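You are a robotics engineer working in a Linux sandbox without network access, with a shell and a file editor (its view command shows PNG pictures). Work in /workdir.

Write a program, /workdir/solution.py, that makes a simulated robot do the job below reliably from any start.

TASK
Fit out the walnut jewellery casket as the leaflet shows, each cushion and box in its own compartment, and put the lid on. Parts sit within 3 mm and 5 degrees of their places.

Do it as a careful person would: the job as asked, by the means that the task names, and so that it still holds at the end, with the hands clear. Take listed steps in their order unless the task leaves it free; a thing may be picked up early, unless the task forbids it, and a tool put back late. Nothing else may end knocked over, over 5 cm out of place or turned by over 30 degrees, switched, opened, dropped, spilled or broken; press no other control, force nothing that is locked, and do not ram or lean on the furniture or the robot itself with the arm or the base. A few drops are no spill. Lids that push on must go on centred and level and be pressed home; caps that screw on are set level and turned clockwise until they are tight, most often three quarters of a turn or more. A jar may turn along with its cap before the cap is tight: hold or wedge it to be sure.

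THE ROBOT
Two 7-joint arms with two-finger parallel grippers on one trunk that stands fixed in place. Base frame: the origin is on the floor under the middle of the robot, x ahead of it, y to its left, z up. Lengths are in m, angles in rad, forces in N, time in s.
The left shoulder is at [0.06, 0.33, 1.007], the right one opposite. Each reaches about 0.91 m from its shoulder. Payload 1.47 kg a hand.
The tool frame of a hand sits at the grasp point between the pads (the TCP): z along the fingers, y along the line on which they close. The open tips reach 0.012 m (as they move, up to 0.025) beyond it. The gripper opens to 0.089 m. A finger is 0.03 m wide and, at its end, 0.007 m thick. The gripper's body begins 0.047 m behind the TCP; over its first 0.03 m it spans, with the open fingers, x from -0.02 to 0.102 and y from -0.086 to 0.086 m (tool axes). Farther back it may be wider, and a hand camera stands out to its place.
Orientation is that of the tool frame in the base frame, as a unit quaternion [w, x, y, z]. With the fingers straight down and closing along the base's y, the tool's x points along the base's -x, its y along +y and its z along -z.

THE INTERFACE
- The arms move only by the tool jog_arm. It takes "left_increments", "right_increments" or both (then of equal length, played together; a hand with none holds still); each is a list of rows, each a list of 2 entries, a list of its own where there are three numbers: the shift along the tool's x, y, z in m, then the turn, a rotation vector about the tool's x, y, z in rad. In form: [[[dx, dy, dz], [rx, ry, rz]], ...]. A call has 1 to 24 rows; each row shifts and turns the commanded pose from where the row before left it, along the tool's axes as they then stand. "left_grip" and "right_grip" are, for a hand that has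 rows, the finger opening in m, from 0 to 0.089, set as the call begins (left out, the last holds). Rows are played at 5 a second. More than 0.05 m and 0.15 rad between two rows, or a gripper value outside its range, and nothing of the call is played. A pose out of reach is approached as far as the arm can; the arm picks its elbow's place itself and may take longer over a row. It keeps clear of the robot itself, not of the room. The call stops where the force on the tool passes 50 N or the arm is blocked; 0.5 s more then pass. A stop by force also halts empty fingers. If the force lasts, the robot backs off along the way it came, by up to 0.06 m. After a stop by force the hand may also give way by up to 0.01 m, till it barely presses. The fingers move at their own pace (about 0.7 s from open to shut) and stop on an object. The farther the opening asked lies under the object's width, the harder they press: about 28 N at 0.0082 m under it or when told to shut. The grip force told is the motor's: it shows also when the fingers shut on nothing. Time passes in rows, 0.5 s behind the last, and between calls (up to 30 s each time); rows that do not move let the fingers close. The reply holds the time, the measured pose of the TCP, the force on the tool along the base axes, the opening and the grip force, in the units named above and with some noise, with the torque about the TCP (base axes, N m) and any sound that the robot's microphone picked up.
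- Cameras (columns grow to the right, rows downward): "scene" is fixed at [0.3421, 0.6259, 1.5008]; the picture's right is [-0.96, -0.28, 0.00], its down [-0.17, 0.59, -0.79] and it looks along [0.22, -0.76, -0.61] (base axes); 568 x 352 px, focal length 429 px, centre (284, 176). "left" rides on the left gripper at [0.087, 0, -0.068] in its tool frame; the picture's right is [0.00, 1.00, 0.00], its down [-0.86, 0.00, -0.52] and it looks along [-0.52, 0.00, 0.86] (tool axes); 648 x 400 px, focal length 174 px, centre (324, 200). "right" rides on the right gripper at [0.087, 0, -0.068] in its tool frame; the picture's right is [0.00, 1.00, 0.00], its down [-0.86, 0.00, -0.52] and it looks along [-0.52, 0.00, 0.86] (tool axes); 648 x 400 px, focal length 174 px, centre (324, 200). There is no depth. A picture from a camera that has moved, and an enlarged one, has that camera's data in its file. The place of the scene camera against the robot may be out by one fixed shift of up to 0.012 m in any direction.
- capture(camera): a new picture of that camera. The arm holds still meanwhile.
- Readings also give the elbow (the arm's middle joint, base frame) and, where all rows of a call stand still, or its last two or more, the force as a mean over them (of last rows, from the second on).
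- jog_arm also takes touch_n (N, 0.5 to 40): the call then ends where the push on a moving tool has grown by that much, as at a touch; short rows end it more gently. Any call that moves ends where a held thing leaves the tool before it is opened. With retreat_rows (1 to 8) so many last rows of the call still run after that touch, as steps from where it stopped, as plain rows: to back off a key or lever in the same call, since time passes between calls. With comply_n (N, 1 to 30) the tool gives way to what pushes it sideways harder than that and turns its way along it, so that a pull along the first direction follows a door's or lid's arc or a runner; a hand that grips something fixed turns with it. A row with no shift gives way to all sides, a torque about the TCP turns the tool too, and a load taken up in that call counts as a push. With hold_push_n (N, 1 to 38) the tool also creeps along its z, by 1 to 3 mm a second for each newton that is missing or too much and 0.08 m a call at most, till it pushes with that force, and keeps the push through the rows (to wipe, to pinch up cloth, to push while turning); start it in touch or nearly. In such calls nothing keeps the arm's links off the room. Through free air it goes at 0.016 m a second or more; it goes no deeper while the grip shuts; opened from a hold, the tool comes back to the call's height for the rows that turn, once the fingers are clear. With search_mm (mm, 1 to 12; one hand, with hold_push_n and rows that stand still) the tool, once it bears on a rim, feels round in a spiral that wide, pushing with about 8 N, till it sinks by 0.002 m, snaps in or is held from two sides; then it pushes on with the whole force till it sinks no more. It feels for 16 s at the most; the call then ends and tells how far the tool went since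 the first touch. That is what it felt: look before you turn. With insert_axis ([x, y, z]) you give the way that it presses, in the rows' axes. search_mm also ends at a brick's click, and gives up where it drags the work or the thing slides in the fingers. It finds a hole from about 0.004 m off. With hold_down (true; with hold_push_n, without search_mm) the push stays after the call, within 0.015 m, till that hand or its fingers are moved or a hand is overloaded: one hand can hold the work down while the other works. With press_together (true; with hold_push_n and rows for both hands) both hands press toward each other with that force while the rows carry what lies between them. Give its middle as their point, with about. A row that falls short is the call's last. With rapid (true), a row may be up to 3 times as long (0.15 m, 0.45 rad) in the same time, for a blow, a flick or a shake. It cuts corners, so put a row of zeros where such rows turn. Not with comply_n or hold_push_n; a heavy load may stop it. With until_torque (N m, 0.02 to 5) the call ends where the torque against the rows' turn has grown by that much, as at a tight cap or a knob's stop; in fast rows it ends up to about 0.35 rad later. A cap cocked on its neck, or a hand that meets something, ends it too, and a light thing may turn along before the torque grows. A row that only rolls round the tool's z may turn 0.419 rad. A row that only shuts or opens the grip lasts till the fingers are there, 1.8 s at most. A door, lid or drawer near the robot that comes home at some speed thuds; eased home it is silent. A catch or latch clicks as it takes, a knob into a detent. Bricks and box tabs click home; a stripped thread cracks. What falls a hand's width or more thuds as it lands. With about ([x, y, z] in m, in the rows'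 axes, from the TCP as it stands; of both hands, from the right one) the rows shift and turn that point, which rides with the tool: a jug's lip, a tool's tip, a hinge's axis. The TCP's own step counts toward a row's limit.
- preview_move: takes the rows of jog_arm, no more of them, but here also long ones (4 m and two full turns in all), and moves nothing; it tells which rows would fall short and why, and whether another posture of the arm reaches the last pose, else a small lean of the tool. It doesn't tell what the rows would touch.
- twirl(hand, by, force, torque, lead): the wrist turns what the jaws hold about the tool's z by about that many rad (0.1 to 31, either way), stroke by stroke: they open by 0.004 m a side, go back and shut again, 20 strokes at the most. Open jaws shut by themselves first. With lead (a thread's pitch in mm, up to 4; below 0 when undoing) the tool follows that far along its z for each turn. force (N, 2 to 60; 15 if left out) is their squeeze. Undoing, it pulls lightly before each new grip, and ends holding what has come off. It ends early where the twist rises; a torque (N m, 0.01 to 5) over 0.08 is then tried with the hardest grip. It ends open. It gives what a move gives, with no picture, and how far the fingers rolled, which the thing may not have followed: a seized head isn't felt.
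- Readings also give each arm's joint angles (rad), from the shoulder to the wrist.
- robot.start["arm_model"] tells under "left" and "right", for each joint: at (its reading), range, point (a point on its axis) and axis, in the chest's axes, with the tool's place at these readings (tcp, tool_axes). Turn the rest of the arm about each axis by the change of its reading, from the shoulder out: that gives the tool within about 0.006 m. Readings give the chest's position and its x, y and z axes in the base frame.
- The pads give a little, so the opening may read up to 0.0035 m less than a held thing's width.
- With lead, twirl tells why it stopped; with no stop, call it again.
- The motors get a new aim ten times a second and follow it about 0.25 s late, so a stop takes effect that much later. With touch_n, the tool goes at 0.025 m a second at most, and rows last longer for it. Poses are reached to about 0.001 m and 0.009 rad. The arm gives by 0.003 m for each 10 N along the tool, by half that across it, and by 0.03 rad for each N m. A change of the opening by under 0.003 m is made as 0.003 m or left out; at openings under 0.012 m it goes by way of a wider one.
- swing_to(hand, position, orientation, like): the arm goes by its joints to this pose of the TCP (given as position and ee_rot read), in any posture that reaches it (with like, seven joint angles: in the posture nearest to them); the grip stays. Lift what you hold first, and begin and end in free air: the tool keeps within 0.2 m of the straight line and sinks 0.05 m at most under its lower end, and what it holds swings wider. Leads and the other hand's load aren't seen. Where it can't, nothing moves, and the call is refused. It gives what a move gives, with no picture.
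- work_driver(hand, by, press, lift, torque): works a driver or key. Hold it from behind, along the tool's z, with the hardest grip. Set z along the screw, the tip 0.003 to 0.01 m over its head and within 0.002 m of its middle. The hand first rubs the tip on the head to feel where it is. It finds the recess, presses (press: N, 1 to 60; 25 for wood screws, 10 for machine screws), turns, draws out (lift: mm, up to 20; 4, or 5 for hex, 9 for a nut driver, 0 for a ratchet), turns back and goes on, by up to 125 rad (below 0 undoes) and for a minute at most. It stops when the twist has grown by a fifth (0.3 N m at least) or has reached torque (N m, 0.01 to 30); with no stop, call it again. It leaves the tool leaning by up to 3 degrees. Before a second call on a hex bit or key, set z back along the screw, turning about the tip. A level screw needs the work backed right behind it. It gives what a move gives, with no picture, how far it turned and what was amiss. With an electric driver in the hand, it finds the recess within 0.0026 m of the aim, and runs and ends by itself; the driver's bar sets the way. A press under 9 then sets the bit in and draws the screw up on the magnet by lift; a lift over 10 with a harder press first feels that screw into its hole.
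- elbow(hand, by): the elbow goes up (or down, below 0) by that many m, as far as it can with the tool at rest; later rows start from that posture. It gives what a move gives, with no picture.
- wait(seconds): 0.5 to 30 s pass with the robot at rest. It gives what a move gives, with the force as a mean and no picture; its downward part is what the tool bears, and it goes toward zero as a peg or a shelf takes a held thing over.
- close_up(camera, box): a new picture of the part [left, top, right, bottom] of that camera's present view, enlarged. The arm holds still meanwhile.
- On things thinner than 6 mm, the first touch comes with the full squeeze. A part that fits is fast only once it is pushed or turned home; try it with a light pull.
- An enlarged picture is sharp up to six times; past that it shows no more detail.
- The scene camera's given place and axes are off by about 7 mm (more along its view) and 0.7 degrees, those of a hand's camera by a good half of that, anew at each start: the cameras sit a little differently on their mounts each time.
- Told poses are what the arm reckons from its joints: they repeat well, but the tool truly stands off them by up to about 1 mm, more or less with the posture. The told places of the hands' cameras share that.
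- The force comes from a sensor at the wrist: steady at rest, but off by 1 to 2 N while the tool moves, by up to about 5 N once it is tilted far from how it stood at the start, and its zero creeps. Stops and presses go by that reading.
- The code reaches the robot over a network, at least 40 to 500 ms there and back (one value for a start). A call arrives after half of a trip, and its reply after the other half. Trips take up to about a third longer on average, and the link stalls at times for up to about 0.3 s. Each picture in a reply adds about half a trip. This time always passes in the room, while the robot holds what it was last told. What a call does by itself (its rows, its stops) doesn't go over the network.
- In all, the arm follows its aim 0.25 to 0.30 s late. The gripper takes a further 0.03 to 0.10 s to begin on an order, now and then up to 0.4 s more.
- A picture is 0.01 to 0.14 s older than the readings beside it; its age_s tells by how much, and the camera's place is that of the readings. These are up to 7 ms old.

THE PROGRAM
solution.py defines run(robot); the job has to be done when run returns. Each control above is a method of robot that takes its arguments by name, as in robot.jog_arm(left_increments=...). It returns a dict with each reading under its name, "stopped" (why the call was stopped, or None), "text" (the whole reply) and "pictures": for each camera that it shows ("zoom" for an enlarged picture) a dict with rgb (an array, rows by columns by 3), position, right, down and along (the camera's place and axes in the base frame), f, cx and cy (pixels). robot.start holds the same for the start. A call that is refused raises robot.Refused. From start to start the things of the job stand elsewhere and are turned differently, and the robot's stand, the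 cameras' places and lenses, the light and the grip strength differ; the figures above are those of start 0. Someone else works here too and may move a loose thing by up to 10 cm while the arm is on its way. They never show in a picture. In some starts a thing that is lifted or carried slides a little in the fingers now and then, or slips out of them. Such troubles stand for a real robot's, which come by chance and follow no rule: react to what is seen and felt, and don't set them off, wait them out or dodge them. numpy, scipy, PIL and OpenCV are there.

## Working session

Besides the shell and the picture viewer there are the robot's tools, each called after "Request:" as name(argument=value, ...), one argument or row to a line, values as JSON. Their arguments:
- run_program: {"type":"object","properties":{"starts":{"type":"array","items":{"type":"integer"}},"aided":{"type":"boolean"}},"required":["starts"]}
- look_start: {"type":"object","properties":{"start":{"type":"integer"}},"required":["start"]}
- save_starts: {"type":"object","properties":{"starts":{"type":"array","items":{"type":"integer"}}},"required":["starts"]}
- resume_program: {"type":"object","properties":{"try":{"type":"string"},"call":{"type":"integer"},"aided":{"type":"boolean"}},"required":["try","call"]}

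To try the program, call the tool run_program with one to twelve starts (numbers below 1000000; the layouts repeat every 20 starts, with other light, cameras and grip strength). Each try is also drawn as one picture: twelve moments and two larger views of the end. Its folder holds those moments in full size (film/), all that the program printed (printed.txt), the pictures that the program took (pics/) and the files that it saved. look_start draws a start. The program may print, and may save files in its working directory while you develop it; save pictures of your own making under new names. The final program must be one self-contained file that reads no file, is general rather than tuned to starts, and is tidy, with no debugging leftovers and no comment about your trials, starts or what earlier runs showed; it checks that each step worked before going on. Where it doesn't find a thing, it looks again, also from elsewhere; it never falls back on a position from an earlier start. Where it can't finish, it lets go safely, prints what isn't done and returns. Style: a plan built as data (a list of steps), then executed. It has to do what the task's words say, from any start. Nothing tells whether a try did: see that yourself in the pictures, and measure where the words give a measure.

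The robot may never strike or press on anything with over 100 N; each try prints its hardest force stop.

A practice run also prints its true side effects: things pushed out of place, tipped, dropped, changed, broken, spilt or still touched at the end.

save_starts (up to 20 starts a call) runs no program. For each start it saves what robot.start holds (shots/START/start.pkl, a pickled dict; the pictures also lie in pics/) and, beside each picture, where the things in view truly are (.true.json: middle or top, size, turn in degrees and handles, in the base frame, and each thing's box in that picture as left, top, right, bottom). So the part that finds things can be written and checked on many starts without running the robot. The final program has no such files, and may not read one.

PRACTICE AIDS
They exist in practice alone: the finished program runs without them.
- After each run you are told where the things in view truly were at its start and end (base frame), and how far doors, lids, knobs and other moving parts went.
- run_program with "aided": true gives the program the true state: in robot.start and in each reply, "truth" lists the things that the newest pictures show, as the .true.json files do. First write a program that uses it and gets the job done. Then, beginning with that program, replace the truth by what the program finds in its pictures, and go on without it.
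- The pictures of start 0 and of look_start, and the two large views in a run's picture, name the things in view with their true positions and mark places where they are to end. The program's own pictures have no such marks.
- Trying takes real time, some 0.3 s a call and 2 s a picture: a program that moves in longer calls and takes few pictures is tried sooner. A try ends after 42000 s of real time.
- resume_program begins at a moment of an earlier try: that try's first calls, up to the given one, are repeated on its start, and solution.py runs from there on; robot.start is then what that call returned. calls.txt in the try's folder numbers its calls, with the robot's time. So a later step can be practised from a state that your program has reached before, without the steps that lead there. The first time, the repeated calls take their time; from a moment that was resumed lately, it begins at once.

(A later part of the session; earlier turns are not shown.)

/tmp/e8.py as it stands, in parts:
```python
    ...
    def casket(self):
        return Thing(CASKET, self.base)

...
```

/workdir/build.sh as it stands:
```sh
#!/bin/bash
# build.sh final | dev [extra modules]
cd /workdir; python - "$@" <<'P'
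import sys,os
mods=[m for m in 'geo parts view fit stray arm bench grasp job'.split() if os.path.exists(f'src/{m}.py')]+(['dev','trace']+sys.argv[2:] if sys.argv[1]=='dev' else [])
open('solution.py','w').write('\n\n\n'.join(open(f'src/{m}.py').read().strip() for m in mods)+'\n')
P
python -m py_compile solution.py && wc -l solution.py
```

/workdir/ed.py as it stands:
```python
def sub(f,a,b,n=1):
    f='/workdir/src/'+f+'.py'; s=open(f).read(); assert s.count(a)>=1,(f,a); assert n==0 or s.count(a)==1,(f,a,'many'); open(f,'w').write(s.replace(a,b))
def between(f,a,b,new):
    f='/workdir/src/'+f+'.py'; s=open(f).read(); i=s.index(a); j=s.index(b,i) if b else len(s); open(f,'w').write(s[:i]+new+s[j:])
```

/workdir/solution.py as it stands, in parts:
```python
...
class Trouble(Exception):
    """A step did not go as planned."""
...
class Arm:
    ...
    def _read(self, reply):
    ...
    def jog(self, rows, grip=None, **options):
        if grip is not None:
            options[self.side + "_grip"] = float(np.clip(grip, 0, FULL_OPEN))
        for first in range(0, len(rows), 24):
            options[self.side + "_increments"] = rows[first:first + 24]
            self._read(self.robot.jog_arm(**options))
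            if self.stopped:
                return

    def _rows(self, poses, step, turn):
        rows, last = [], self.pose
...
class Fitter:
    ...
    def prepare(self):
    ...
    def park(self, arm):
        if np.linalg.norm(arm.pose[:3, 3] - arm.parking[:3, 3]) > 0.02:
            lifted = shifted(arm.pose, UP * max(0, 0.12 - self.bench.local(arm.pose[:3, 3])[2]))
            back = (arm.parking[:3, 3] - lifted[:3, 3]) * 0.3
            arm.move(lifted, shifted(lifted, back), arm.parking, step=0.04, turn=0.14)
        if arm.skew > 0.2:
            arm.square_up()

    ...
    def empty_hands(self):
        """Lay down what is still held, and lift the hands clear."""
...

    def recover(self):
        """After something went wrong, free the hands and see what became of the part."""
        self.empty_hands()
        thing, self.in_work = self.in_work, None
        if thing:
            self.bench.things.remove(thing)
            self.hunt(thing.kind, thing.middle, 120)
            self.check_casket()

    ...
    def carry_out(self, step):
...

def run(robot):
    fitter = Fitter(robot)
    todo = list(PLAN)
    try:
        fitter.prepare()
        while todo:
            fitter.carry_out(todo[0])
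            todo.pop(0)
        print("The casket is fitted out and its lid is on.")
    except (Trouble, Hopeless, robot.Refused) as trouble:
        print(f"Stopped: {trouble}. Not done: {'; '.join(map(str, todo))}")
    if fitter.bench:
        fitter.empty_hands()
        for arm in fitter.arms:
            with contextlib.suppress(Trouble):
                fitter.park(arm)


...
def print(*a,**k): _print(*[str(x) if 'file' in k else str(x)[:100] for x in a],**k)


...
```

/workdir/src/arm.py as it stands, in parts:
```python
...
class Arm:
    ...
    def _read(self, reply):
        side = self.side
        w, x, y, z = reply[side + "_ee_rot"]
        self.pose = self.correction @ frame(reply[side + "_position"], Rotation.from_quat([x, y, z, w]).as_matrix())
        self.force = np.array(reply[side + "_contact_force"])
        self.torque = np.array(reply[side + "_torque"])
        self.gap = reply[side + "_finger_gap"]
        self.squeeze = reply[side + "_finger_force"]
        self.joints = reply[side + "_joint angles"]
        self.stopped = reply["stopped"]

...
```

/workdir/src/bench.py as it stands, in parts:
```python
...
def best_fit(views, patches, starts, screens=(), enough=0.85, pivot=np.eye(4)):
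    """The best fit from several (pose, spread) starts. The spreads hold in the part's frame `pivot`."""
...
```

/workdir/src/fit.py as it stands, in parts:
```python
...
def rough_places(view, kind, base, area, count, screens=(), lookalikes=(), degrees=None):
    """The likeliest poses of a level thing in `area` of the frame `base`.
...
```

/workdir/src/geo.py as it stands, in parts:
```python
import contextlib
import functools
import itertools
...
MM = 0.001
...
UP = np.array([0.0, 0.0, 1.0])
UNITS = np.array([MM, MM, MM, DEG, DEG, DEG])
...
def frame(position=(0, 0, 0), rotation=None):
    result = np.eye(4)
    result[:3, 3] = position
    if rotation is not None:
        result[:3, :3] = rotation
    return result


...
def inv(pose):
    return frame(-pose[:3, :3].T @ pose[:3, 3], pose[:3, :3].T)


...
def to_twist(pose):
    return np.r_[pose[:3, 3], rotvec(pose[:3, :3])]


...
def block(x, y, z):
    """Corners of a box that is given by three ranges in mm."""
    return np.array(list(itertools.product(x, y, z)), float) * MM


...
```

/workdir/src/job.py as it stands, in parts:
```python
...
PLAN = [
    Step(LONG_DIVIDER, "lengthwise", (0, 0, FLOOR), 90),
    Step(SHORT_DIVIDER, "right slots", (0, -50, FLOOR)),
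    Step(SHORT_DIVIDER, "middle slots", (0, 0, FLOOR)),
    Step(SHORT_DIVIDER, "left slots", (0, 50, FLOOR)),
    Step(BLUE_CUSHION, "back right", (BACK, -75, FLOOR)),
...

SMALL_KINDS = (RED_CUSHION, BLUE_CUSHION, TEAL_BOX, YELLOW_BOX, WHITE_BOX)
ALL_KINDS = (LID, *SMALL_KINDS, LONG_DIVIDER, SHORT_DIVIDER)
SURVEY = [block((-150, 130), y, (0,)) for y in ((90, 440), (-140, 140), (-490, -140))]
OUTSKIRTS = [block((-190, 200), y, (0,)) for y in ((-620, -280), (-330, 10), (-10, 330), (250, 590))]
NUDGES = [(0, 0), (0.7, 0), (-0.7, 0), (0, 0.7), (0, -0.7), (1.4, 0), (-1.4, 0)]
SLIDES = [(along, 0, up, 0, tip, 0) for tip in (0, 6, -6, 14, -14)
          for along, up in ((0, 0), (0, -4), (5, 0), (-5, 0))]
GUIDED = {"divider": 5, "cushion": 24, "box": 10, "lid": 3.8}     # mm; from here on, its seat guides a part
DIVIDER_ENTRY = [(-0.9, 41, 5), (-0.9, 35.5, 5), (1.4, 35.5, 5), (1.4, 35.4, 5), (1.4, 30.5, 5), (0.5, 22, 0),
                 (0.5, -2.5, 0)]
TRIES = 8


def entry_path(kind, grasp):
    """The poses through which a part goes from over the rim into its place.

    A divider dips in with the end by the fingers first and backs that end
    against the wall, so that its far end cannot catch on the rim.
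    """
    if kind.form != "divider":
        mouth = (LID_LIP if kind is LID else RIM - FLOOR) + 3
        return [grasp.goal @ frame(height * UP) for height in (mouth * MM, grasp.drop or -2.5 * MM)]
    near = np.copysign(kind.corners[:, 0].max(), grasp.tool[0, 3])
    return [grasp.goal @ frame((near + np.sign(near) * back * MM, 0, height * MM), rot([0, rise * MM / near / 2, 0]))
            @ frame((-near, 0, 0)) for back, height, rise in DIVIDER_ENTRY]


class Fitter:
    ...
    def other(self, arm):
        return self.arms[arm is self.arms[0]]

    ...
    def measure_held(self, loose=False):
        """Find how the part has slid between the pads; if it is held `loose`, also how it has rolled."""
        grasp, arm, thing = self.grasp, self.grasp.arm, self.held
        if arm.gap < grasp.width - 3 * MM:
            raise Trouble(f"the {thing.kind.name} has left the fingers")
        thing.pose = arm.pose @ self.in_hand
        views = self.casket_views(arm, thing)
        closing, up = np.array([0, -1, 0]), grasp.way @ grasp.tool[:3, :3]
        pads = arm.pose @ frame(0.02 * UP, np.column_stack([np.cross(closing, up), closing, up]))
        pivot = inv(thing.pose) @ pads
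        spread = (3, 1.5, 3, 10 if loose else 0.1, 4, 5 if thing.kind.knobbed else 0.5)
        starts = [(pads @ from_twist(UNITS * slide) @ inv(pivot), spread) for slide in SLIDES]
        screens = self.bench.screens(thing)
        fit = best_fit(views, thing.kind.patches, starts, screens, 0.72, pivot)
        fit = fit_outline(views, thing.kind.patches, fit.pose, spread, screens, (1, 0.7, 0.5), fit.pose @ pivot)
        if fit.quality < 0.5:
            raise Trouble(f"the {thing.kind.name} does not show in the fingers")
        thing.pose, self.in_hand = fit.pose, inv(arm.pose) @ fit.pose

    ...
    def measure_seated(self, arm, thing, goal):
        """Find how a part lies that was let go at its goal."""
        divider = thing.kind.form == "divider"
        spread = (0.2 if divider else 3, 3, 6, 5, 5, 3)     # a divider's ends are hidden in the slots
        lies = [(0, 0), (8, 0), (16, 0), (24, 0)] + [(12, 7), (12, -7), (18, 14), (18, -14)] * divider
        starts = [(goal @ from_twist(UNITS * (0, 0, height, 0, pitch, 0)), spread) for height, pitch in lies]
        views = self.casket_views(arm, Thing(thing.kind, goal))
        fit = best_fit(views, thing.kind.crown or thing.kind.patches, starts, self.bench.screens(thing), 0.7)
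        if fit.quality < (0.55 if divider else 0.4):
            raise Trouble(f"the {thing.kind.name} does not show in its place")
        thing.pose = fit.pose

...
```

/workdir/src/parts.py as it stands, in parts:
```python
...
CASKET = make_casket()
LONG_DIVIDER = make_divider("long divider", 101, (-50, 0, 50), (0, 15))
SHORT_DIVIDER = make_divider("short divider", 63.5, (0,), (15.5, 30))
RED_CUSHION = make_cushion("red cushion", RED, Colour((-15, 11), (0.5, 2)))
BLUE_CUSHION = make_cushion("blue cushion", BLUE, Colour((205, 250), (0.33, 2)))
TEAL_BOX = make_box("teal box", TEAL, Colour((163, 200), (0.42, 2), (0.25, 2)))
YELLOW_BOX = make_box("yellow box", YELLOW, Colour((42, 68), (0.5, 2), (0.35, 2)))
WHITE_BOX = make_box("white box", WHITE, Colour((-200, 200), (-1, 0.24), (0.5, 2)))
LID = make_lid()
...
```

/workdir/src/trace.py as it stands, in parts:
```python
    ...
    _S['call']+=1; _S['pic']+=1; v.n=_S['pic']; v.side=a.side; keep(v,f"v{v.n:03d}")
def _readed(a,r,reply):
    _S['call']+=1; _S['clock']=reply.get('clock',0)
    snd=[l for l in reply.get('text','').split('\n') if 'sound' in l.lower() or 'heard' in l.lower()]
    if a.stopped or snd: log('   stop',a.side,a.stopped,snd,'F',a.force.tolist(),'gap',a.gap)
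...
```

```bash
cd /workdir && cat src/fit.py src/stray.py
```

```text
# --------------------------------------------------------------------------
# Finding things: a template gives a rough place, the outline an exact one
# --------------------------------------------------------------------------

@dataclass
class Fit:
    pose: np.ndarray
    quality: float      # the share of the visible outline that lies on an edge, all four sides counting alike
    seen: float         # the share of the outline that is in sight


def outline(view, patch, pose, screens):
    """Points on a patch's outline (own frame), their normals in the picture, and which show."""
    to_camera = inv(view.pose) @ pose
    hulls, points, normals, owners = [], [], [], []
    for number, body in enumerate(patch.bodies + patch.fill):
        pixels = view.pixels(apply(to_camera, body))
        first = cv2.convexHull(np.float32(pixels), returnPoints=False)[:, 0]
        second = np.roll(first, -1)
        sides = pixels[second] - pixels[first]
        lengths = np.linalg.norm(sides, axis=1) + 1e-9
        outward = np.c_[sides[:, 1], -sides[:, 0]] / lengths[:, None]
        hulls.append((outward, (outward * pixels[first]).sum(axis=1)))
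        if number < len(patch.bodies):
            marks = np.r_[0, np.cumsum(lengths)]
            spacing = max(4.0, marks[-1] / 160)
            along = np.arange(min(spacing, marks[-1]) / 2, marks[-1], spacing)
            side = np.searchsorted(marks, along) - 1
            share = ((along - marks[side]) / lengths[side])[:, None]
            points.append(body[first[side]] * (1 - share) + body[second[side]] * share)
            normals.append(outward[side])
            owners.append(np.full(len(side), number))
    points, normals, owners = np.vstack(points), np.vstack(normals), np.concatenate(owners)
    pixels = view.pixels(apply(to_camera, points))
    free = np.ones(len(points), bool)
    for number, (outward, limit) in enumerate(hulls):
        free &= (((pixels + 2.5 * normals) @ outward.T - limit).max(axis=1) > 0) | (owners == number)
    screens = [*screens, *(Solid(own, pose) for own in patch.screens)]
    return points[free], normals[free], view.shows(apply(pose, points[free]), screens)


def side_of(points, extent):
    """The end (0 or 1) or flank (2 or 3) of a thing to which each of its points is nearest."""
    inset = extent - np.abs(points)
    return np.where(inset[:, 0] < inset[:, 1] + 0.3 * MM, 0 + (points[:, 0] > 0), 2 + (points[:, 1] > 0))


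def find_edges(view, patch, pixels, normals, reach):
    """Along each normal, the offset to the likeliest edge and whether it is a clear one."""
    offsets = np.arange(-np.ceil(reach) - 3, np.ceil(reach) + 3.1, 0.5)
    rgb = 0
    for aside in (-1.5, 0, 1.5):
        line = np.float32((pixels + aside * normals[:, ::-1] * [1, -1])[:, None]
                          + normals[:, None] * offsets[:, None])
        rgb = rgb + cv2.remap(view.rgb, line[..., 0], line[..., 1], cv2.INTER_LINEAR,
                              borderMode=cv2.BORDER_REPLICATE) / 3
    slope = np.linalg.norm(gaussian_filter1d(rgb, 1.6, axis=1, order=1), axis=2)
    tones = np.log(gaussian_filter1d(rgb, 1.0, axis=1) + 20) @ np.float32(patch.tones).T
    drop = (tones[:, :-8] - tones[:, 8:]).max(axis=2)
    before, here, after = slope[:, 3:-5], slope[:, 4:-4], slope[:, 5:-3]
    offsets = offsets[4:-4]
    merit = np.minimum(drop, 3 * patch.contrast) * np.exp(-(offsets / reach) ** 2)
    merit[(here < before) | (here <= after) | (drop < patch.contrast)] = 0
    best = np.arange(len(pixels)), merit.argmax(axis=1)
    bend = np.minimum(before[best] - 2 * here[best] + after[best], -1e-6)
    return offsets[best[1]] + np.clip(0.25 * (before[best] - after[best]) / bend, -0.5, 0.5), merit[best] > 0


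def fit_outline(views, patches, pose, spread, screens=(), reaches=(4, 2.5, 1.5, 1, 0.7), about=None):
    """Move a model until its outline lies on the edges in the pictures.

    `spread` is how far the pose may be off: three shifts in mm and three turns
    in degrees, in the frame `about`. `reaches` are the search widths in mm.
    """
    about = pose if about is None else about
    in_about = inv(about) @ pose
    spread = UNITS * spread
    extent = np.abs(np.vstack(patches[0].bodies)).max(axis=0)
    moved = about
    quality = seen = 0.0
    for reach in reaches:
        rows, misses, scales, qualities, sights = [], [], [], [], []
        for view in views:
            to_camera = inv(view.pose) @ moved
            good, tried, total = np.zeros(4), np.zeros(4), 0
            for patch in patches:
                points, normals, shown = outline(view, patch, moved @ in_about, screens)
                total += len(points)
                if shown.sum() < 3:
                    continue
                side = side_of(points[shown], extent)
                points, normals = apply(in_about, points[shown]), normals[shown]
                in_camera = apply(to_camera, points)
                zoom = view.focal / np.maximum(in_camera[:, 2], 0.02)
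                per_mm = np.median(zoom) * MM
                offset, clear = find_edges(view, patch, view.pixels(in_camera), normals, max(2.0, reach * per_mm))
                good += np.bincount(side, clear & (np.abs(offset) < max(1.2, 0.6 * per_mm)), 4)
                tried += np.bincount(side, minlength=4)
                lift = -(normals * in_camera[:, :2]).sum(axis=1) / np.maximum(in_camera[:, 2], 0.02)
                pull = (np.c_[normals, lift] * zoom[:, None]) @ to_camera[:3, :3]
                rows.append(np.c_[pull, np.cross(points, pull)][clear] * spread)
                misses.append(offset[clear])
                scales.append(np.full(clear.sum(), max(0.6, 0.35 * reach * per_mm)))
            sights.append(tried.sum() / max(total, 1))
            if sights[-1] > 0.2:
                qualities.append(np.average(good / np.maximum(tried, 1), weights=np.minimum(tried, 8)))
        if not qualities or sum(map(len, misses)) < 8:
            return Fit(pose, 0.0, max(sights))
        quality, seen = min(qualities), max(sights)
        rows, misses, scales = np.vstack(rows), np.concatenate(misses), np.concatenate(scales)
        so_far = to_twist(inv(about) @ moved) / spread
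        step = np.zeros(6)
        for _ in range(6):
            weight = 1 / (scales ** 2 + (misses - rows @ step) ** 2) / 6
            step = np.linalg.solve(rows.T @ (rows * weight[:, None]) + np.eye(6),
                                   rows.T @ (misses * weight) - so_far)
        moved = moved @ from_twist(step * spread)
    return Fit(moved @ in_about, quality, seen)


CELL = 2 * MM


@functools.lru_cache(maxsize=None)
def template(kind, degrees):
    """Weights that take the mean over a thing's face, less the mean just outside it."""
    band = 4 * MM if kind.form == "divider" else 6 * MM
    faces = [apply(flat((0, 0, 0), degrees * DEG), face)[:, :2] / CELL for face in kind.face]
    half = (np.abs(np.vstack(faces)).max(axis=0) + band / CELL + 2).astype(int)
    fine = np.zeros((2 * half[::-1] + 1) * 3, np.uint8)
    for face in faces:
        cv2.fillConvexPoly(fine, cv2.convexHull(np.int32(((face + half) * 3 + 1) * 16)), 1, shift=4)
    away = cv2.distanceTransform(1 - fine, cv2.DIST_L2, 3)
    around = (away > 0) & (away < 3 * band / CELL)
    weights = np.float32(fine / fine.sum() - around / around.sum())
    return cv2.resize(weights, tuple(2 * half + 1), interpolation=cv2.INTER_AREA) * 9


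def level_grid(area, height):
    low, high = area.min(axis=0), area.max(axis=0)
    xs, ys = np.meshgrid(np.arange(low[0], high[0], CELL), np.arange(low[1], high[1], CELL))
    return np.dstack([xs, ys, np.full(xs.shape, height)])


def rough_places(view, kind, base, area, count, screens=(), lookalikes=(), degrees=None):
    """The likeliest poses of a level thing in `area` of the frame `base`.

    What shows against the `lookalikes`, solids of the thing's own colour, is left out.
    """
    degrees = degrees or range(0, 180, 15 if kind.form in ("cushion", "box") else 3)
    grid = level_grid(area, kind.face[0][0, 2])
    points = apply(base, grid)
    likeness = kind.colour.likeness(view.colours(points))
    alike, eye = likeness > 0, view.pose[:3, 3]
    likeness[alike] *= view.shows(points[alike], screens) & ~hidden(2 * points[alike] - eye, lookalikes, eye)
    if likeness.sum() < 60:
        return []
    scores = np.array([cv2.filter2D(likeness, -1, template(kind, angle), borderType=cv2.BORDER_REPLICATE)
                       for angle in degrees])
    best = scores.max(axis=0)
    poses = []
    while len(poses) < count and best.max() > 0.25:
        row, column = np.unravel_index(best.argmax(), best.shape)
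        poses.append(base @ flat((*grid[row, column, :2], 0), degrees[scores[:, row, column].argmax()] * DEG))
        best[Solid(kind.bulk[0], poses[-1]).distance(points) < 12 * MM] = 0
    return poses


def colour_share(view, kind, pose, screens=()):
    """How much of the face at this pose has the kind's colour; None if it is out of sight."""
    shares = np.array(list(itertools.product(np.linspace(0.15, 0.85, 6), repeat=2)))
    points = apply(pose, np.vstack([face.min(axis=0) + np.ptp(face, axis=0) * np.c_[shares, shares[:, 0]]
                                    for face in kind.face]))
    points = points[view.shows(points, screens)]
    return kind.colour.likeness(view.colours(points[None])).mean() if len(points) >= 10 else None
# --------------------------------------------------------------------------
# Finding a part that has fallen, and so may lie in any way
# --------------------------------------------------------------------------

VOXEL = 3 * MM
BEARINGS = 16
LEAST_EDGES = {"divider": 0.57, "cushion": 0.12, "box": 0.3, "lid": 0.55}


def bearing_of(normals):
    return np.int32(np.rint(np.arctan2(normals[..., 1], normals[..., 0]) * BEARINGS / (2 * np.pi))) % BEARINGS


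def edge_distances(view, patch, bench):
    """For each bearing of an outward normal, how many pixels it is to an edge that no known thing explains."""
    tones = np.log(cv2.GaussianBlur(view.rgb, (0, 0), 1.0) + 20) @ np.float32(patch.tones).T
    edges = np.zeros((BEARINGS, *tones.shape[:2]), bool)
    for tone in tones.transpose(2, 0, 1):
        down, right = np.gradient(-tone * 1000 / patch.contrast)
        ridge = cv2.Canny(np.int16(right), np.int16(down), 300, 500, L2gradient=True) > 0
        bearing = np.arctan2(down, right) * BEARINGS / (2 * np.pi)
        edges |= ridge & (np.abs(wrap(bearing - np.arange(BEARINGS)[:, None, None], BEARINGS)) < 1)
    explained = np.zeros(edges.shape, np.uint8)
    for thing in [bench.casket, *bench.things]:
        for known in thing.kind.patches:
            points, normals, shown = outline(view, known, thing.pose, bench.parts(thing))
            for pixel, bearing in zip(view.project(apply(thing.pose, points[shown])), bearing_of(normals[shown])):
                for near in (-1, 0, 1):
                    cv2.circle(explained[(bearing + near) % BEARINGS], np.rint(pixel).astype(int).tolist(), 3, 1, -1)
    edges &= explained == 0
    return np.minimum([cv2.distanceTransform(np.uint8(~layer), cv2.DIST_L2, 3) for layer in edges], 100)


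class Hunt:
    """Tries very many poses of a part, taken as a plain block, against several pictures."""

    def __init__(self, views, kind, bench, space):
        self.views, self.base, screens = views, bench.base, bench.screens()
        self.random = np.random.default_rng(0)
        self.middle, self.half = kind.bulk[0].mean(axis=0), np.ptp(kind.bulk[0], axis=0) / 2
        self.core = np.float32(kind.core - self.middle)
        self.low = space.min(axis=0)
        lines = [np.arange(low, high, VOXEL) for low, high in zip(self.low, space.max(axis=0))]
        grid = apply(self.base, np.stack(np.meshgrid(*lines, indexing="ij"), axis=-1))
        self.sight = np.array([[view.shows(layer.reshape(-1, 3), screens) for layer in grid]
                               for view in views]).reshape(-1, *grid.shape[:3])
        likeness = np.array([kind.colour.likeness(view.colours(grid.reshape(len(grid), -1, 3)))
                             for view in views]).reshape(self.sight.shape)
        self.hull = ((likeness * self.sight).sum(axis=0) + 0.1) / (self.sight.sum(axis=0) + 0.2)
        for solid in screens + bench.ground():
            self.hull[solid.distance(grid) < -0.5 * MM] = -0.5
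        self.edges = [edge_distances(view, kind.patches[0], bench) for view in views]

    def _cells(self, points):
        cells = np.int32((points - np.float32(self.low)) / VOXEL + 0.5)
        return np.ravel_multi_index(np.moveaxis(cells, -1, 0), self.hull.shape, mode="clip")

    def colour_score(self, places, turns):
        return self.hull.take(self._cells(self.core @ turns.swapaxes(1, 2) + places[:, None])).mean(axis=1)

    def edge_score(self, places, turns, blur):
        """The share of the block's outline that has an edge within about `blur` pixels."""
        axes = np.eye(3, dtype=np.float32)
        run, first, second = np.array([(axes[i], a * axes[i - 1], b * axes[i - 2])
                                       for i in range(3) for a in (-1, 1) for b in (-1, 1)]).swapaxes(0, 1)
        counts = np.clip(run @ self.half / (7 * MM), 1, 7).astype(int)
        owner = np.repeat(np.arange(12), counts)
        shares = np.concatenate([(2 * np.arange(count) + 1) / count - 1 for count in counts])
        own = np.float32(((first + second)[owner] + run[owner] * shares[:, None]) * self.half)
        points = own @ turns.swapaxes(1, 2) + places[:, None]
        cells = self._cells(points)
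        found = tried = 0
        for view, sight, edges in zip(self.views, self.sight, self.edges):
            camera = np.float32(inv(self.base) @ view.pose)
            eye = (camera[:3, 3] - places)[:, None] @ turns
            ray = eye - np.float32((first + second) * self.half)
            rim = (ray * first).sum(axis=2) * (ray * second).sum(axis=2) < 0
            normal = np.cross(ray, run)
            normal = normal * (normal * (first + second)).sum(axis=2, keepdims=True)
            bearing = bearing_of(normal @ turns.swapaxes(1, 2) @ camera[:3, :3])
            column, row = np.moveaxis(np.int32(view.pixels((points - camera[:3, 3]) @ camera[:3, :3]) + 0.5), -1, 0)
            away = edges.take(np.ravel_multi_index((bearing[:, owner], row, column), edges.shape, "clip"))
            counted = rim[:, owner] & sight.take(cells)
            found = found + (counted / (1 + (away / blur) ** 2)).sum(axis=1)
            tried = tried + counted.sum(axis=1)
        return found / (tried + 8)

    def throw(self, count):
        """Random poses where the colour fits; most are nearly square to the table, as resting things are."""
        spots = np.argwhere(self.hull > 0.6) * VOXEL + self.low
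        sides = Rotation.create_group("O")
        tilts = self.random.normal(size=(count, 3)) * self.random.choice([0.03, 0.15, 0.5], (count, 1))
        turns = (Rotation.from_rotvec(self.random.uniform(0, 2 * np.pi, (count, 1)) * UP)
                 * Rotation.from_rotvec(tilts) * sides[self.random.integers(len(sides), size=count)]).as_matrix()
        inner = self.random.choice(self.core, count)[:, :, None]
        return np.float32(self.random.choice(spots, count) - (turns @ inner)[:, :, 0]), np.float32(turns)

    def likeliest(self, count):
        """Sift random poses, then let ever fewer of them climb in ever smaller steps."""
        def best(places, turns, scores, number):
            order = np.argsort(-scores)[:number]
            return places[order], turns[order], scores[order]

        def score(places, turns, blur):
            return self.colour_score(places, turns) + 2 * self.edge_score(places, turns, blur)

        if (self.hull > 0.6).sum() < 30:
            return []
        batches = []
        for _ in range(20):
            places, turns = self.throw(40000)
            places, turns, _ = best(places, turns, self.colour_score(places, turns), 4000)
            batches.append(best(places, turns, score(places, turns, 8), 100))
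        places, turns, scores = map(np.concatenate, zip(*batches))
        levers = np.hypot(np.roll(self.half, 1), np.roll(self.half, 2))
        for blur, stride, number in ((7, 3, 1000), (5, 2.5, 500), (4, 2, 300), (3, 1.5, 200), (2, 1, 200)):
            scores = score(places, turns, blur)
            for _ in range(20):
                steps = self.random.standard_t(2, (2, len(places), 3)) * self.random.integers(2, size=(2, len(places), 3))
                steps *= stride * MM
                trial = (np.float32(places + (turns @ steps[0][:, :, None])[:, :, 0]),
                         np.float32(turns @ rot(steps[1] / levers)))
                fresh = score(*trial, blur)
                better = fresh > scores
                places[better], turns[better], scores[better] = trial[0][better], trial[1][better], fresh[better]
            places, turns, scores = best(places, turns, scores, number)
        poses = []
        for place, turn in zip(places, turns):
            if all(np.linalg.norm(place - other[:3, 3]) > 6 * MM for other in poses):
                poses.append(frame(place, rot(rotvec(turn))))
        return [self.base @ pose for pose in poses[:count]]


def mark_score(views, kind, pose, screens):
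    """Above 0 if a part's marks show where they should at this pose, below 0 if it is plain there."""
    across = np.arange(-4, 5) if kind.knobbed else np.arange(-6, 7)
    lines = apply(pose, (np.array(kind.marks)[:, None] + np.outer(across, (1, 0, 0))) * MM)
    if kind.knobbed:
        screens = [*screens, Solid(kind.bulk[0], pose)]
    total = 0
    for view in views:
        contrast = np.ptp(np.log(view.colours(lines) + 20), axis=1).max(axis=1)
        shown = view.shows(lines[:, 0], screens) & view.shows(lines[:, -1], screens)
        if kind.knobbed:
            total += shown.all() * (min(contrast.min(), 0.6) - 0.25)
        elif kind.form == "divider" or (inv(pose) @ view.pose)[2, 3] > 0.07:
            total += np.mean(shown * (np.minimum(contrast, 0.5) - 0.15))
    return total / len(views)


def find_stray(views, kind, bench, space, hints=()):
    """The pose of a part that the bench does not list, in `space` of the casket's frame; or None."""
    hunt, screens, options = Hunt(views, kind, bench, space), bench.screens(), []
    roughs = hunt.likeliest(4) + [hint @ frame(hunt.middle) for hint in hints]
    for rough, roll in itertools.product(roughs, (0, np.pi)):
        pose = rough @ frame(rotation=rot([roll, 0, 0])) @ frame(-hunt.middle)
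        fit = fit_outline(views, kind.patches, pose, (6, 6, 6, 10, 10, 10), screens, (6, 4, 2.5, 1.5, 1, 0.7), rough)
        local = np.float32([inv(bench.base) @ fit.pose @ frame(hunt.middle)])
        colour = hunt.colour_score(local[:, :3, 3], local[:, :3, :3])[0]
        edges = hunt.edge_score(local[:, :3, 3], local[:, :3, :3], 2)[0]
        marks = mark_score(views, kind, fit.pose, screens)
        plain = kind.form == "divider" and marks < 0.02
        if fit.quality > 0.45 and colour > 0.45 and edges > LEAST_EDGES[kind.form] and not plain:
            options.append((fit.quality + colour + edges + 4 * marks, fit.pose))
    return max(options, key=lambda option: option[0])[1] if options else None
```

```bash
cd /workdir && cat src/bench.py
```

```text
# --------------------------------------------------------------------------
# What is known of the bench
# --------------------------------------------------------------------------

RIM_CENTRE = frame((0, 0, RIM * MM))
WIDE_SEARCH = (8, 6, 4, 2.5, 1.5, 1)


@dataclass(eq=False)
class Thing:
    kind: Kind
    pose: np.ndarray
    placed: bool = False
    stray: bool = False     # it has fallen or been pushed, and may lie in any way

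    @property
    def corners(self):
        return apply(self.pose, self.kind.corners)

    @property
    def middle(self):
        return apply(self.pose, self.kind.bulk[0].mean(axis=0))

    def solids(self):
        return [Solid(corners, self.pose) for corners in self.kind.bulk]

    def offsets(self, goal):
        return self.corners - apply(goal, self.kind.corners)

    def sits_at(self, goal):
        offsets = self.offsets(goal)
        return offsets[:, 2].max() < 2.3 * MM and offsets[:, 2].mean() < 1.2 * MM \
            and np.linalg.norm(offsets, axis=1).mean() < 2.8 * MM

    def overlaps(self, other):
        nearest = np.min([solid.distance(apply(self.pose, self.kind.skin)) for solid in other.solids()], axis=0)
        return nearest.min() < -2 * MM or np.median(nearest) < 3 * MM


class Bench:
    """The work board, the casket and the parts. `base` is the frame of the casket between its corner stops."""

    def __init__(self, base, stock):
        self.base = base
        self.stock = stock      # how many parts there are of each kind
        self.casket = Thing(CASKET, base)
        self.things = []
        self.blocks = [Solid(block((54 * a, 79 * a), (92 * b, 117 * b), (0, 8)), base)
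                       for a in (-1, 1) for b in (-1, 1)]
        self.leaflet = self._easel(base @ frame((0.095, 0, 0)), 400)

    @staticmethod
    def _easel(foot, half_width):
        leaning = foot @ frame(-BOARD_THICKNESS * MM * UP, rot([0, 26 * DEG, 0]))
        return Solid(block((0, 100), (-half_width, half_width), (0, 305)), leaning)

    def at(self, x, y, z):
        return apply(self.base, np.array([x, y, z]) * MM)

    def local(self, points):
        return apply(inv(self.base), points)

    def move_casket(self, pose):
        change = pose @ inv(self.casket.pose)
        for thing in [self.casket] + [thing for thing in self.things if thing.placed]:
            thing.pose = change @ thing.pose

    def in_casket(self, point):
        return np.all(np.abs(apply(inv(self.casket.pose), point))[:2] < CASKET.corners.max(axis=0)[:2])

    def loose(self, kind):
        return [thing for thing in self.things if thing.kind is kind and not thing.placed]

    def parts(self, without=None):
        return [solid for thing in self.things if thing is not without for solid in thing.solids()]

    def screens(self, without=None):
        return [self.leaflet, *self.casket.solids(), *self.parts(without)]

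    def ground(self, sunk=0.0):
        table = block((-250, 600), (-900, 900), (-60, -BOARD_THICKNESS))
        return [Solid(corners, shifted(self.base, -sunk * UP)) for corners in (BOARD, table)]

    def obstacles(self, without=None):
        """What the hands keep clear of. The finger tips may come nearer to the ground than to the rest."""
        clutter = Solid(block((170, 600), (-900, 900), (-20, 50)), self.base)
        return self.screens(without) + self.blocks + self.ground(2.5 * MM) + [clutter]

    def find_leaflet(self, view):
        """Place the leaflet by its lower edge, so that the hands can keep off it."""
        grid = level_grid(block((92, 190), (-420, 420), (0,)), -BOARD_THICKNESS * MM)
        white = np.uint8(PAPER_WHITE.likeness(view.colours(apply(self.base, grid))) > 0.5)
        white = cv2.morphologyEx(white, cv2.MORPH_CLOSE, np.ones((5, 5)))
        white = cv2.morphologyEx(white, cv2.MORPH_OPEN, np.ones((45, 3)))
        rows = np.nonzero(white.any(axis=1))[0]
        if not 0.35 < len(rows) * CELL < 0.5:
            return False
        edge = grid[rows, white[rows].argmax(axis=1)]
        edge = edge[edge[:, 0] < np.median(edge[:, 0]) + 15 * MM]
        slope, x = np.polyfit(edge[:, 1], edge[:, 0], 1)
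        y = (edge[0, 1] + edge[-1, 1]) / 2
        self.leaflet = self._easel(self.base @ flat((x + slope * y - 3 * MM, y, 0), -slope),
                                   np.ptp(edge[:, 1]) / MM / 2 + 3)
        return True

    def note_holders(self):
        """The blocks in which the dividers stand stay behind when those are taken."""
        for kind, span in ((LONG_DIVIDER, 75 * MM), (SHORT_DIVIDER, 40 * MM)):
            self.blocks += [Solid(slab(7, 10, 0, 8), thing.pose @ frame((along, 0, 0)))
                            for thing in self.loose(kind) for along in (-span, span)]

    def resting_poses(self, kind, rough):
        """The ways in which a part may lie near a rough pose, each with its spread."""
        if kind.form in ("divider", "lid"):
            for along, aside in ((0, 0), (0, 3), (0, -3), (12, 0), (-12, 0)):
                yield rough @ frame((along * MM, aside * MM, 0)), (8, 8, 0.7, 0.3, 0.3, 4)
            return
        offset = self.local(rough[:3, 3]) - BOARD.mean(axis=0)
        beyond = (np.abs(offset) - np.ptp(BOARD, axis=0) / 2)[:2] / MM
        for turn in (0, 90, 30, -30, 60, -60):
            level = rough @ flat((0, 0, 0), turn * DEG)
            if beyond.max() < 12:
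                yield level, (10, 10, 0.7, 0.4, 0.4, 15)
            else:
                yield shifted(level, -BOARD_THICKNESS * MM * UP), (10, 10, 1, 0.4, 0.4, 15)
            for axis in np.nonzero((beyond > -12) & (beyond < 45))[0]:
                out = self.base[:3, axis] * np.sign(offset[axis])
                tipped = rot(np.cross(UP, out) * 22 * DEG) @ level[:3, :3]
                yield frame(level[:3, 3] - 5 * MM * out - 2 * MM * UP, tipped), (10, 10, 5, 12, 12, 15)

    def update(self, views, area, kinds):
        """Look for loose parts in an area of the casket's frame. Gives those that are found."""
        self.things = [thing for thing in self.things if thing.placed or thing.stray or not self._gone(thing, views)]
        found = []
        for kind in kinds:
            count = self.stock[kind] - sum(thing.placed for thing in self.things if thing.kind is kind)
            settled = found + [thing for thing in self.things if thing.placed or thing.stray] + [self.casket]
            for thing in self._search(views, kind, area, count, settled):
                if sum(other.kind is kind for other in found) < count and not any(map(thing.overlaps, found)):
                    self.things = [other for other in self.things if not thing.overlaps(other)] + [thing]
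                    found.append(thing)
            for stale in self.loose(kind)[:-count or None]:
                self.things.remove(stale)
        return found

    def _gone(self, thing, views):
        shares = [colour_share(view, thing.kind, thing.pose, self.screens(thing)) for view in views]
        return max((share for share in shares if share is not None), default=1) < 0.4

    def _search(self, views, kind, area, count, settled):
        """The parts of one kind that the pictures agree on, clear of the `settled` things, the surest first."""
        screens = [self.leaflet, *self.casket.solids()]
        masks = screens + [solid for thing in self.things if thing.kind is not kind or thing.placed
                           for solid in thing.solids()]
        middle = self.base @ frame(BOARD.mean(axis=0) * (1, 1, 0))
        lookalikes = [Solid(trim, middle) for trim in ring((600, 900), (105, 390), (-1, 0))] \
            + self.casket.solids() if kind.form == "divider" else []
        fits = []
        for view in views:
            for rough in rough_places(view, kind, self.base, area, count + 3, masks, lookalikes):
                sure = [Thing(kind, fit.pose) for fit in fits if fit.quality * fit.seen > 0.7]
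                if len(sure) >= count or any(map(Thing(kind, rough).overlaps, sure)) \
                        or (colour_share(view, kind, rough, masks) or 0) < 0.5:
                    continue
                near = [solid for thing in self.things if not thing.overlaps(Thing(kind, rough))
                        for solid in thing.solids()]
                fit = best_fit(views, kind.patches, self.resting_poses(kind, rough), screens + near)
                if fit.quality > 0.55 and fit.seen > 0.55 and (colour_share(view, kind, fit.pose, masks) or 0) > 0.5 \
                        and not any(map(Thing(kind, fit.pose).overlaps, settled)):
                    fits.append(fit)
        return [Thing(kind, fit.pose) for fit in sorted(fits, key=lambda fit: -fit.quality * fit.seen)]


def best_fit(views, patches, starts, screens=(), enough=0.85, pivot=np.eye(4)):
    """The best fit from several (pose, spread) starts. The spreads hold in the part's frame `pivot`."""
    fits = []
    for pose, spread in starts:
        fits.append(fit_outline(views, patches, pose, spread, screens, WIDE_SEARCH, pose @ pivot))
        if fits[-1].quality > enough:
            break
    return max(fits, key=lambda fit: fit.quality)


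def find_casket(view):
    """The casket's frame from one picture, at whatever height the table is."""
    area = block((400, 950), (-450, 450), (0,))
    starts = [(pose, (10, 10, 10, 0.3, 0.3, 3)) for height in np.arange(0.76, 0.9, 0.008)
              for pose in rough_places(view, CASKET, frame(UP * height), area, 1, degrees=range(-30, 31, 3))]
    if starts:
        fit = best_fit([view], CASKET.patches, starts)
        if fit.quality > 0.75 and fit.seen > 0.7:
            return flat(fit.pose[:3, 3], yaw_of(fit.pose))
    return None


def refind_casket(views, last, screens):
    """The casket's pose after it may have been pushed, even up onto its stops; or None."""
    area = block((-220, 220), (-260, 260), (0,))
    roughs = [last] + [pose for view, look in itertools.product(views, (CASKET, CASKET_WALLS))
                       for pose in rough_places(view, look, last, area, 2, degrees=range(-90, 90, 3))]
    fit = best_fit(views, CASKET.patches, [(shifted(pose, lift * UP), (10, 10, 5, 3, 3, 4))
                                           for pose in roughs for lift in (0, 8 * MM)], screens, 0.8, RIM_CENTRE)
    return fit.pose if fit.quality > 0.65 else None


def fit_mount(arm, base, casket_views, finger_views):
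    """Work out how the camera truly sits on the hand. Gives the casket's frame as this arm finds it."""
    for reaches in ((10, 8, 6, 4, 2.5, 1.5), WIDE_SEARCH, (2.5, 1.5, 1, 0.7, 0.5)):
        rims, pads = [], []
        for view in casket_views + finger_views:
            view.pose = view.tool @ arm.mount
        for view in casket_views:
            fit = fit_outline([view], CASKET.patches, base, (8, 8, 8, 1, 1, 2), (), reaches, base @ RIM_CENTRE)
            if fit.quality > 0.7:
                rims.append((view.tool, inv(view.pose) @ fit.pose @ RIM_CENTRE))
        for view in finger_views:
            view.hand = []
            pad = frame(UP * (tip_length(view.gap) - 12 * MM))
            fit = fit_outline([view], [finger_patch(view.gap)], view.tool, (6, 6, 6, 0.4, 0.4, 0.4), (),
                              reaches, view.tool @ pad)
            if fit.quality > 0.65:
                pads.append((pad[:3, 3], (inv(view.pose) @ fit.pose @ pad)[:3, 3]))

        def misses(x):
            mount, rim = arm.told_mount @ from_twist(x[:6]), base @ flat(x[6:9], x[9]) @ RIM_CENTRE
            return np.concatenate(
                [to_twist(inv(rim) @ tool @ mount @ seen) / UNITS / (0.4, 0.4, 0.4, 0.3, 0.3, 0.1) for tool, seen in rims]
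                + [(apply(mount, seen) - pad) / (0.3 * MM) for pad, seen in pads]
                + [x[:6] / UNITS / (4, 4, 4, 0.4, 0.4, 0.4), x[6:] / 0.02])

        x = least_squares(misses, np.zeros(10), x_scale=MM, loss="soft_l1", f_scale=2).x
        arm.mount, base = arm.told_mount @ from_twist(x[:6]), base @ flat(x[6:9], x[9])
    if len(rims) < 2 or not pads:
        raise Trouble(f"the {arm.side} camera could not be calibrated")
    return base
```

```bash
cd /workdir && cat ed.py && python - <<'P'
from ed import *
sub('geo','import contextlib\n','''"""Fits out the jewellery casket as its leaflet shows, and puts the lid on.

PLAN lists the parts, each with its place in the casket. The hands' cameras
find the casket and are calibrated on it; all places are reckoned from there.
For each step a loose part is found, measured from close by and taken. It is
measured again in the fingers, lowered in by sight and touch, let go, and
checked in pictures. A part that was moved or has fallen is searched for and
taken anew, if need be by passing it from one hand to the other.
"""

import contextlib
''')
sub('arm','''        self.force = np.array(reply[side + "_contact_force"])
        self.torque = np.array(reply[side + "_torque"])
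''','')
sub('arm','''        self.squeeze = reply[side + "_finger_force"]
''','')
sub('trace','''def _readed(a,r,reply):
''','''def _readed(a,r,reply):
    a.force=np.array(reply[a.side+"_contact_force"]); a.torque=np.array(reply[a.side+"_torque"]); a.squeeze=reply[a.side+"_finger_force"]
''')
sub('bench','''def best_fit(views, patches, starts, screens=(), enough=0.85, pivot=np.eye(4)):
    """The best fit from several (pose, spread) starts. The spreads hold in the part's frame `pivot`."""
    fits = []
    for pose, spread in starts:''','''def best_fit(views, patches, guesses, screens=(), enough=0.85, pivot=np.eye(4)):
    """The best fit from several guesses, each a pose and its spread in the part's frame `pivot`."""
    fits = []
    for pose, spread in guesses:''')
sub('bench','''    starts = [(pose, (10, 10, 10, 0.3, 0.3, 3)) for height in np.arange(0.76, 0.9, 0.008)
              for pose in rough_places(view, CASKET, frame(UP * height), area, 1, degrees=range(-30, 31, 3))]
    if starts:
        fit = best_fit([view], CASKET.patches, starts)''','''    guesses = [(pose, (10, 10, 10, 0.3, 0.3, 3)) for height in np.arange(0.76, 0.9, 0.008)
               for pose in rough_places(view, CASKET, frame(UP * height), area, 1, degrees=range(-30, 31, 3))]
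    if guesses:
        fit = best_fit([view], CASKET.patches, guesses)''')
sub('bench','''            return np.concatenate(
                [to_twist(inv(rim) @ tool @ mount @ seen) / UNITS / (0.4, 0.4, 0.4, 0.3, 0.3, 0.1) for tool, seen in rims]
''','''            return np.concatenate(
                [to_twist(inv(rim) @ tool @ mount @ seen) / UNITS / (0.4, 0.4, 0.4, 0.3, 0.3, 0.1)
                 for tool, seen in rims]
''')
sub('stray','''                steps = self.random.standard_t(2, (2, len(places), 3)) * self.random.integers(2, size=(2, len(places), 3))
                steps *= stride * MM
''','''                size = (2, len(places), 3)
                steps = self.random.standard_t(2, size) * self.random.integers(2, size=size) * stride * MM
''')
sub('job','''        starts = [(pads @''','''        guesses = [(pads @''')
sub('job','''thing.kind.patches, starts, screens, 0.72''','''thing.kind.patches, guesses, screens, 0.72''')
sub('job','''        starts = [(goal @''','''        guesses = [(goal @''')
sub('job','''thing.kind.patches, starts, self.bench''','''thing.kind.patches, guesses, self.bench''')
between('job','SMALL_KINDS = ','def entry_path','''SMALL_KINDS = (RED_CUSHION, BLUE_CUSHION, TEAL_BOX, YELLOW_BOX, WHITE_BOX)
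ALL_KINDS = (LID, *SMALL_KINDS, LONG_DIVIDER, SHORT_DIVIDER)
TRIES = 10

# Areas of the casket's frame: the work board, and the table round it.
SURVEY = [block((-150, 130), y, (0,)) for y in ((90, 440), (-140, 140), (-490, -140))]
OUTSKIRTS = [block((-190, 200), y, (0,)) for y in ((-620, -280), (-330, 10), (-10, 330), (250, 590))]

# Ways in which a part may have slid and tipped between the pads, in mm and degrees.
SLIDES = [(along, 0, up, 0, tip, 0) for tip in (0, 6, -6, 14, -14)
          for along, up in ((0, 0), (0, -4), (5, 0), (-5, 0))]

# Sideways offsets in mm, tried in turn where a part catches on its way in.
NUDGES = [(0, 0), (0.7, 0), (-0.7, 0), (0, 0.7), (0, -0.7), (1.4, 0), (-1.4, 0)]

# The height over its place, in mm, from which on a part is guided by its seat.
GUIDED = {"divider": 5, "cushion": 24, "box": 10, "lid": 3.8}

# A divider's way in, in mm: its near end's shift towards the wall and height, and how much higher the far end is.
DIVIDER_ENTRY = [(-0.9, 41, 5), (-0.9, 35.5, 5), (1.4, 35.5, 5), (1.4, 35.4, 5), (1.4, 30.5, 5), (0.5, 22, 0),
                 (0.5, -2.5, 0)]


''')
P
sed -n 34,66p src/job.py
```

```text
def sub(f,a,b,n=1):
    f='/workdir/src/'+f+'.py'; s=open(f).read(); assert s.count(a)>=1,(f,a); assert n==0 or s.count(a)==1,(f,a,'many'); open(f,'w').write(s.replace(a,b))
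def between(f,a,b,new):
    f='/workdir/src/'+f+'.py'; s=open(f).read(); i=s.index(a); j=s.index(b,i) if b else len(s); open(f,'w').write(s[:i]+new+s[j:])
]

SMALL_KINDS = (RED_CUSHION, BLUE_CUSHION, TEAL_BOX, YELLOW_BOX, WHITE_BOX)
ALL_KINDS = (LID, *SMALL_KINDS, LONG_DIVIDER, SHORT_DIVIDER)
TRIES = 10

# Areas of the casket's frame: the work board, and the table round it.
SURVEY = [block((-150, 130), y, (0,)) for y in ((90, 440), (-140, 140), (-490, -140))]
OUTSKIRTS = [block((-190, 200), y, (0,)) for y in ((-620, -280), (-330, 10), (-10, 330), (250, 590))]

# Ways in which a part may have slid and tipped between the pads, in mm and degrees.
SLIDES = [(along, 0, up, 0, tip, 0) for tip in (0, 6, -6, 14, -14)
          for along, up in ((0, 0), (0, -4), (5, 0), (-5, 0))]

# Sideways offsets in mm, tried in turn where a part catches on its way in.
NUDGES = [(0, 0), (0.7, 0), (-0.7, 0), (0, 0.7), (0, -0.7), (1.4, 0), (-1.4, 0)]

# The height over its place, in mm, from which on a part is guided by its seat.
GUIDED = {"divider": 5, "cushion": 24, "box": 10, "lid": 3.8}

# A divider's way in, in mm: its near end's shift towards the wall and height, and how much higher the far end is.
DIVIDER_ENTRY = [(-0.9, 41, 5), (-0.9, 35.5, 5), (1.4, 35.5, 5), (1.4, 35.4, 5), (1.4, 30.5, 5), (0.5, 22, 0),
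                 (0.5, -2.5, 0)]


def entry_path(kind, grasp):
    """The poses through which a part goes from over the rim into its place.

    A divider dips in with the end by the fingers first and backs that end
    against the wall, so that its far end cannot catch on the rim.
    """
    if kind.form != "divider":
        mouth = (LID_LIP if kind is LID else RIM - FLOOR) + 3
```

```bash
cd /workdir && python - <<'P'
from ed import *
between('job','def run(robot):',None,'''def run(robot):
    fitter = Fitter(robot)
    todo = list(PLAN)
    try:
        fitter.prepare()
        while todo:
            fitter.carry_out(todo[0])
            todo.pop(0)
        print("The casket is fitted out and its lid is on.")
    except (Trouble, Hopeless) as trouble:
        print(f"Stopped: {trouble}. Not done: {'; '.join(map(str, todo))}")
    finally:
        fitter.stand_clear()
''')
sub('job','''    def recover(self):
''','''    def stand_clear(self):
        with contextlib.suppress(Trouble):
            if self.bench:
                self.empty_hands()
                for arm in self.arms:
                    self.park(arm)

    def recover(self):
''')
sub('arm','''            self._read(self.robot.jog_arm(**options))
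''','''            try:
                self._read(self.robot.jog_arm(**options))
            except self.robot.Refused as refusal:
                raise Trouble(f"a move of the {self.side} arm was refused: {refusal}") from refusal
''')
P
./build.sh final && awk 'length>120{print FILENAME": "FNR": "length}' solution.py; python -m pyflakes solution.py 2>&1 | head; python - <<'P'
import ast,re,collections
s=open('/workdir/solution.py').read(); t=ast.parse(s)
names=set()
for n in ast.walk(t):
    if isinstance(n,(ast.FunctionDef,ast.ClassDef)): names.add(n.name)
    if isinstance(n,ast.Name) and isinstance(n.ctx,ast.Store): names.add(n.id)
    if isinstance(n,ast.Attribute) and isinstance(n.ctx,ast.Store): names.add(n.attr)
    if isinstance(n,ast.arg): names.add(n.arg)
print([n for n in names if len(re.findall(r'\b'+n+r'\b',s))<2])
P
./build.sh dev
```

```text
1995 solution.py
python3.13: No module named pyflakes
['__str__']
2089 solution.py
```

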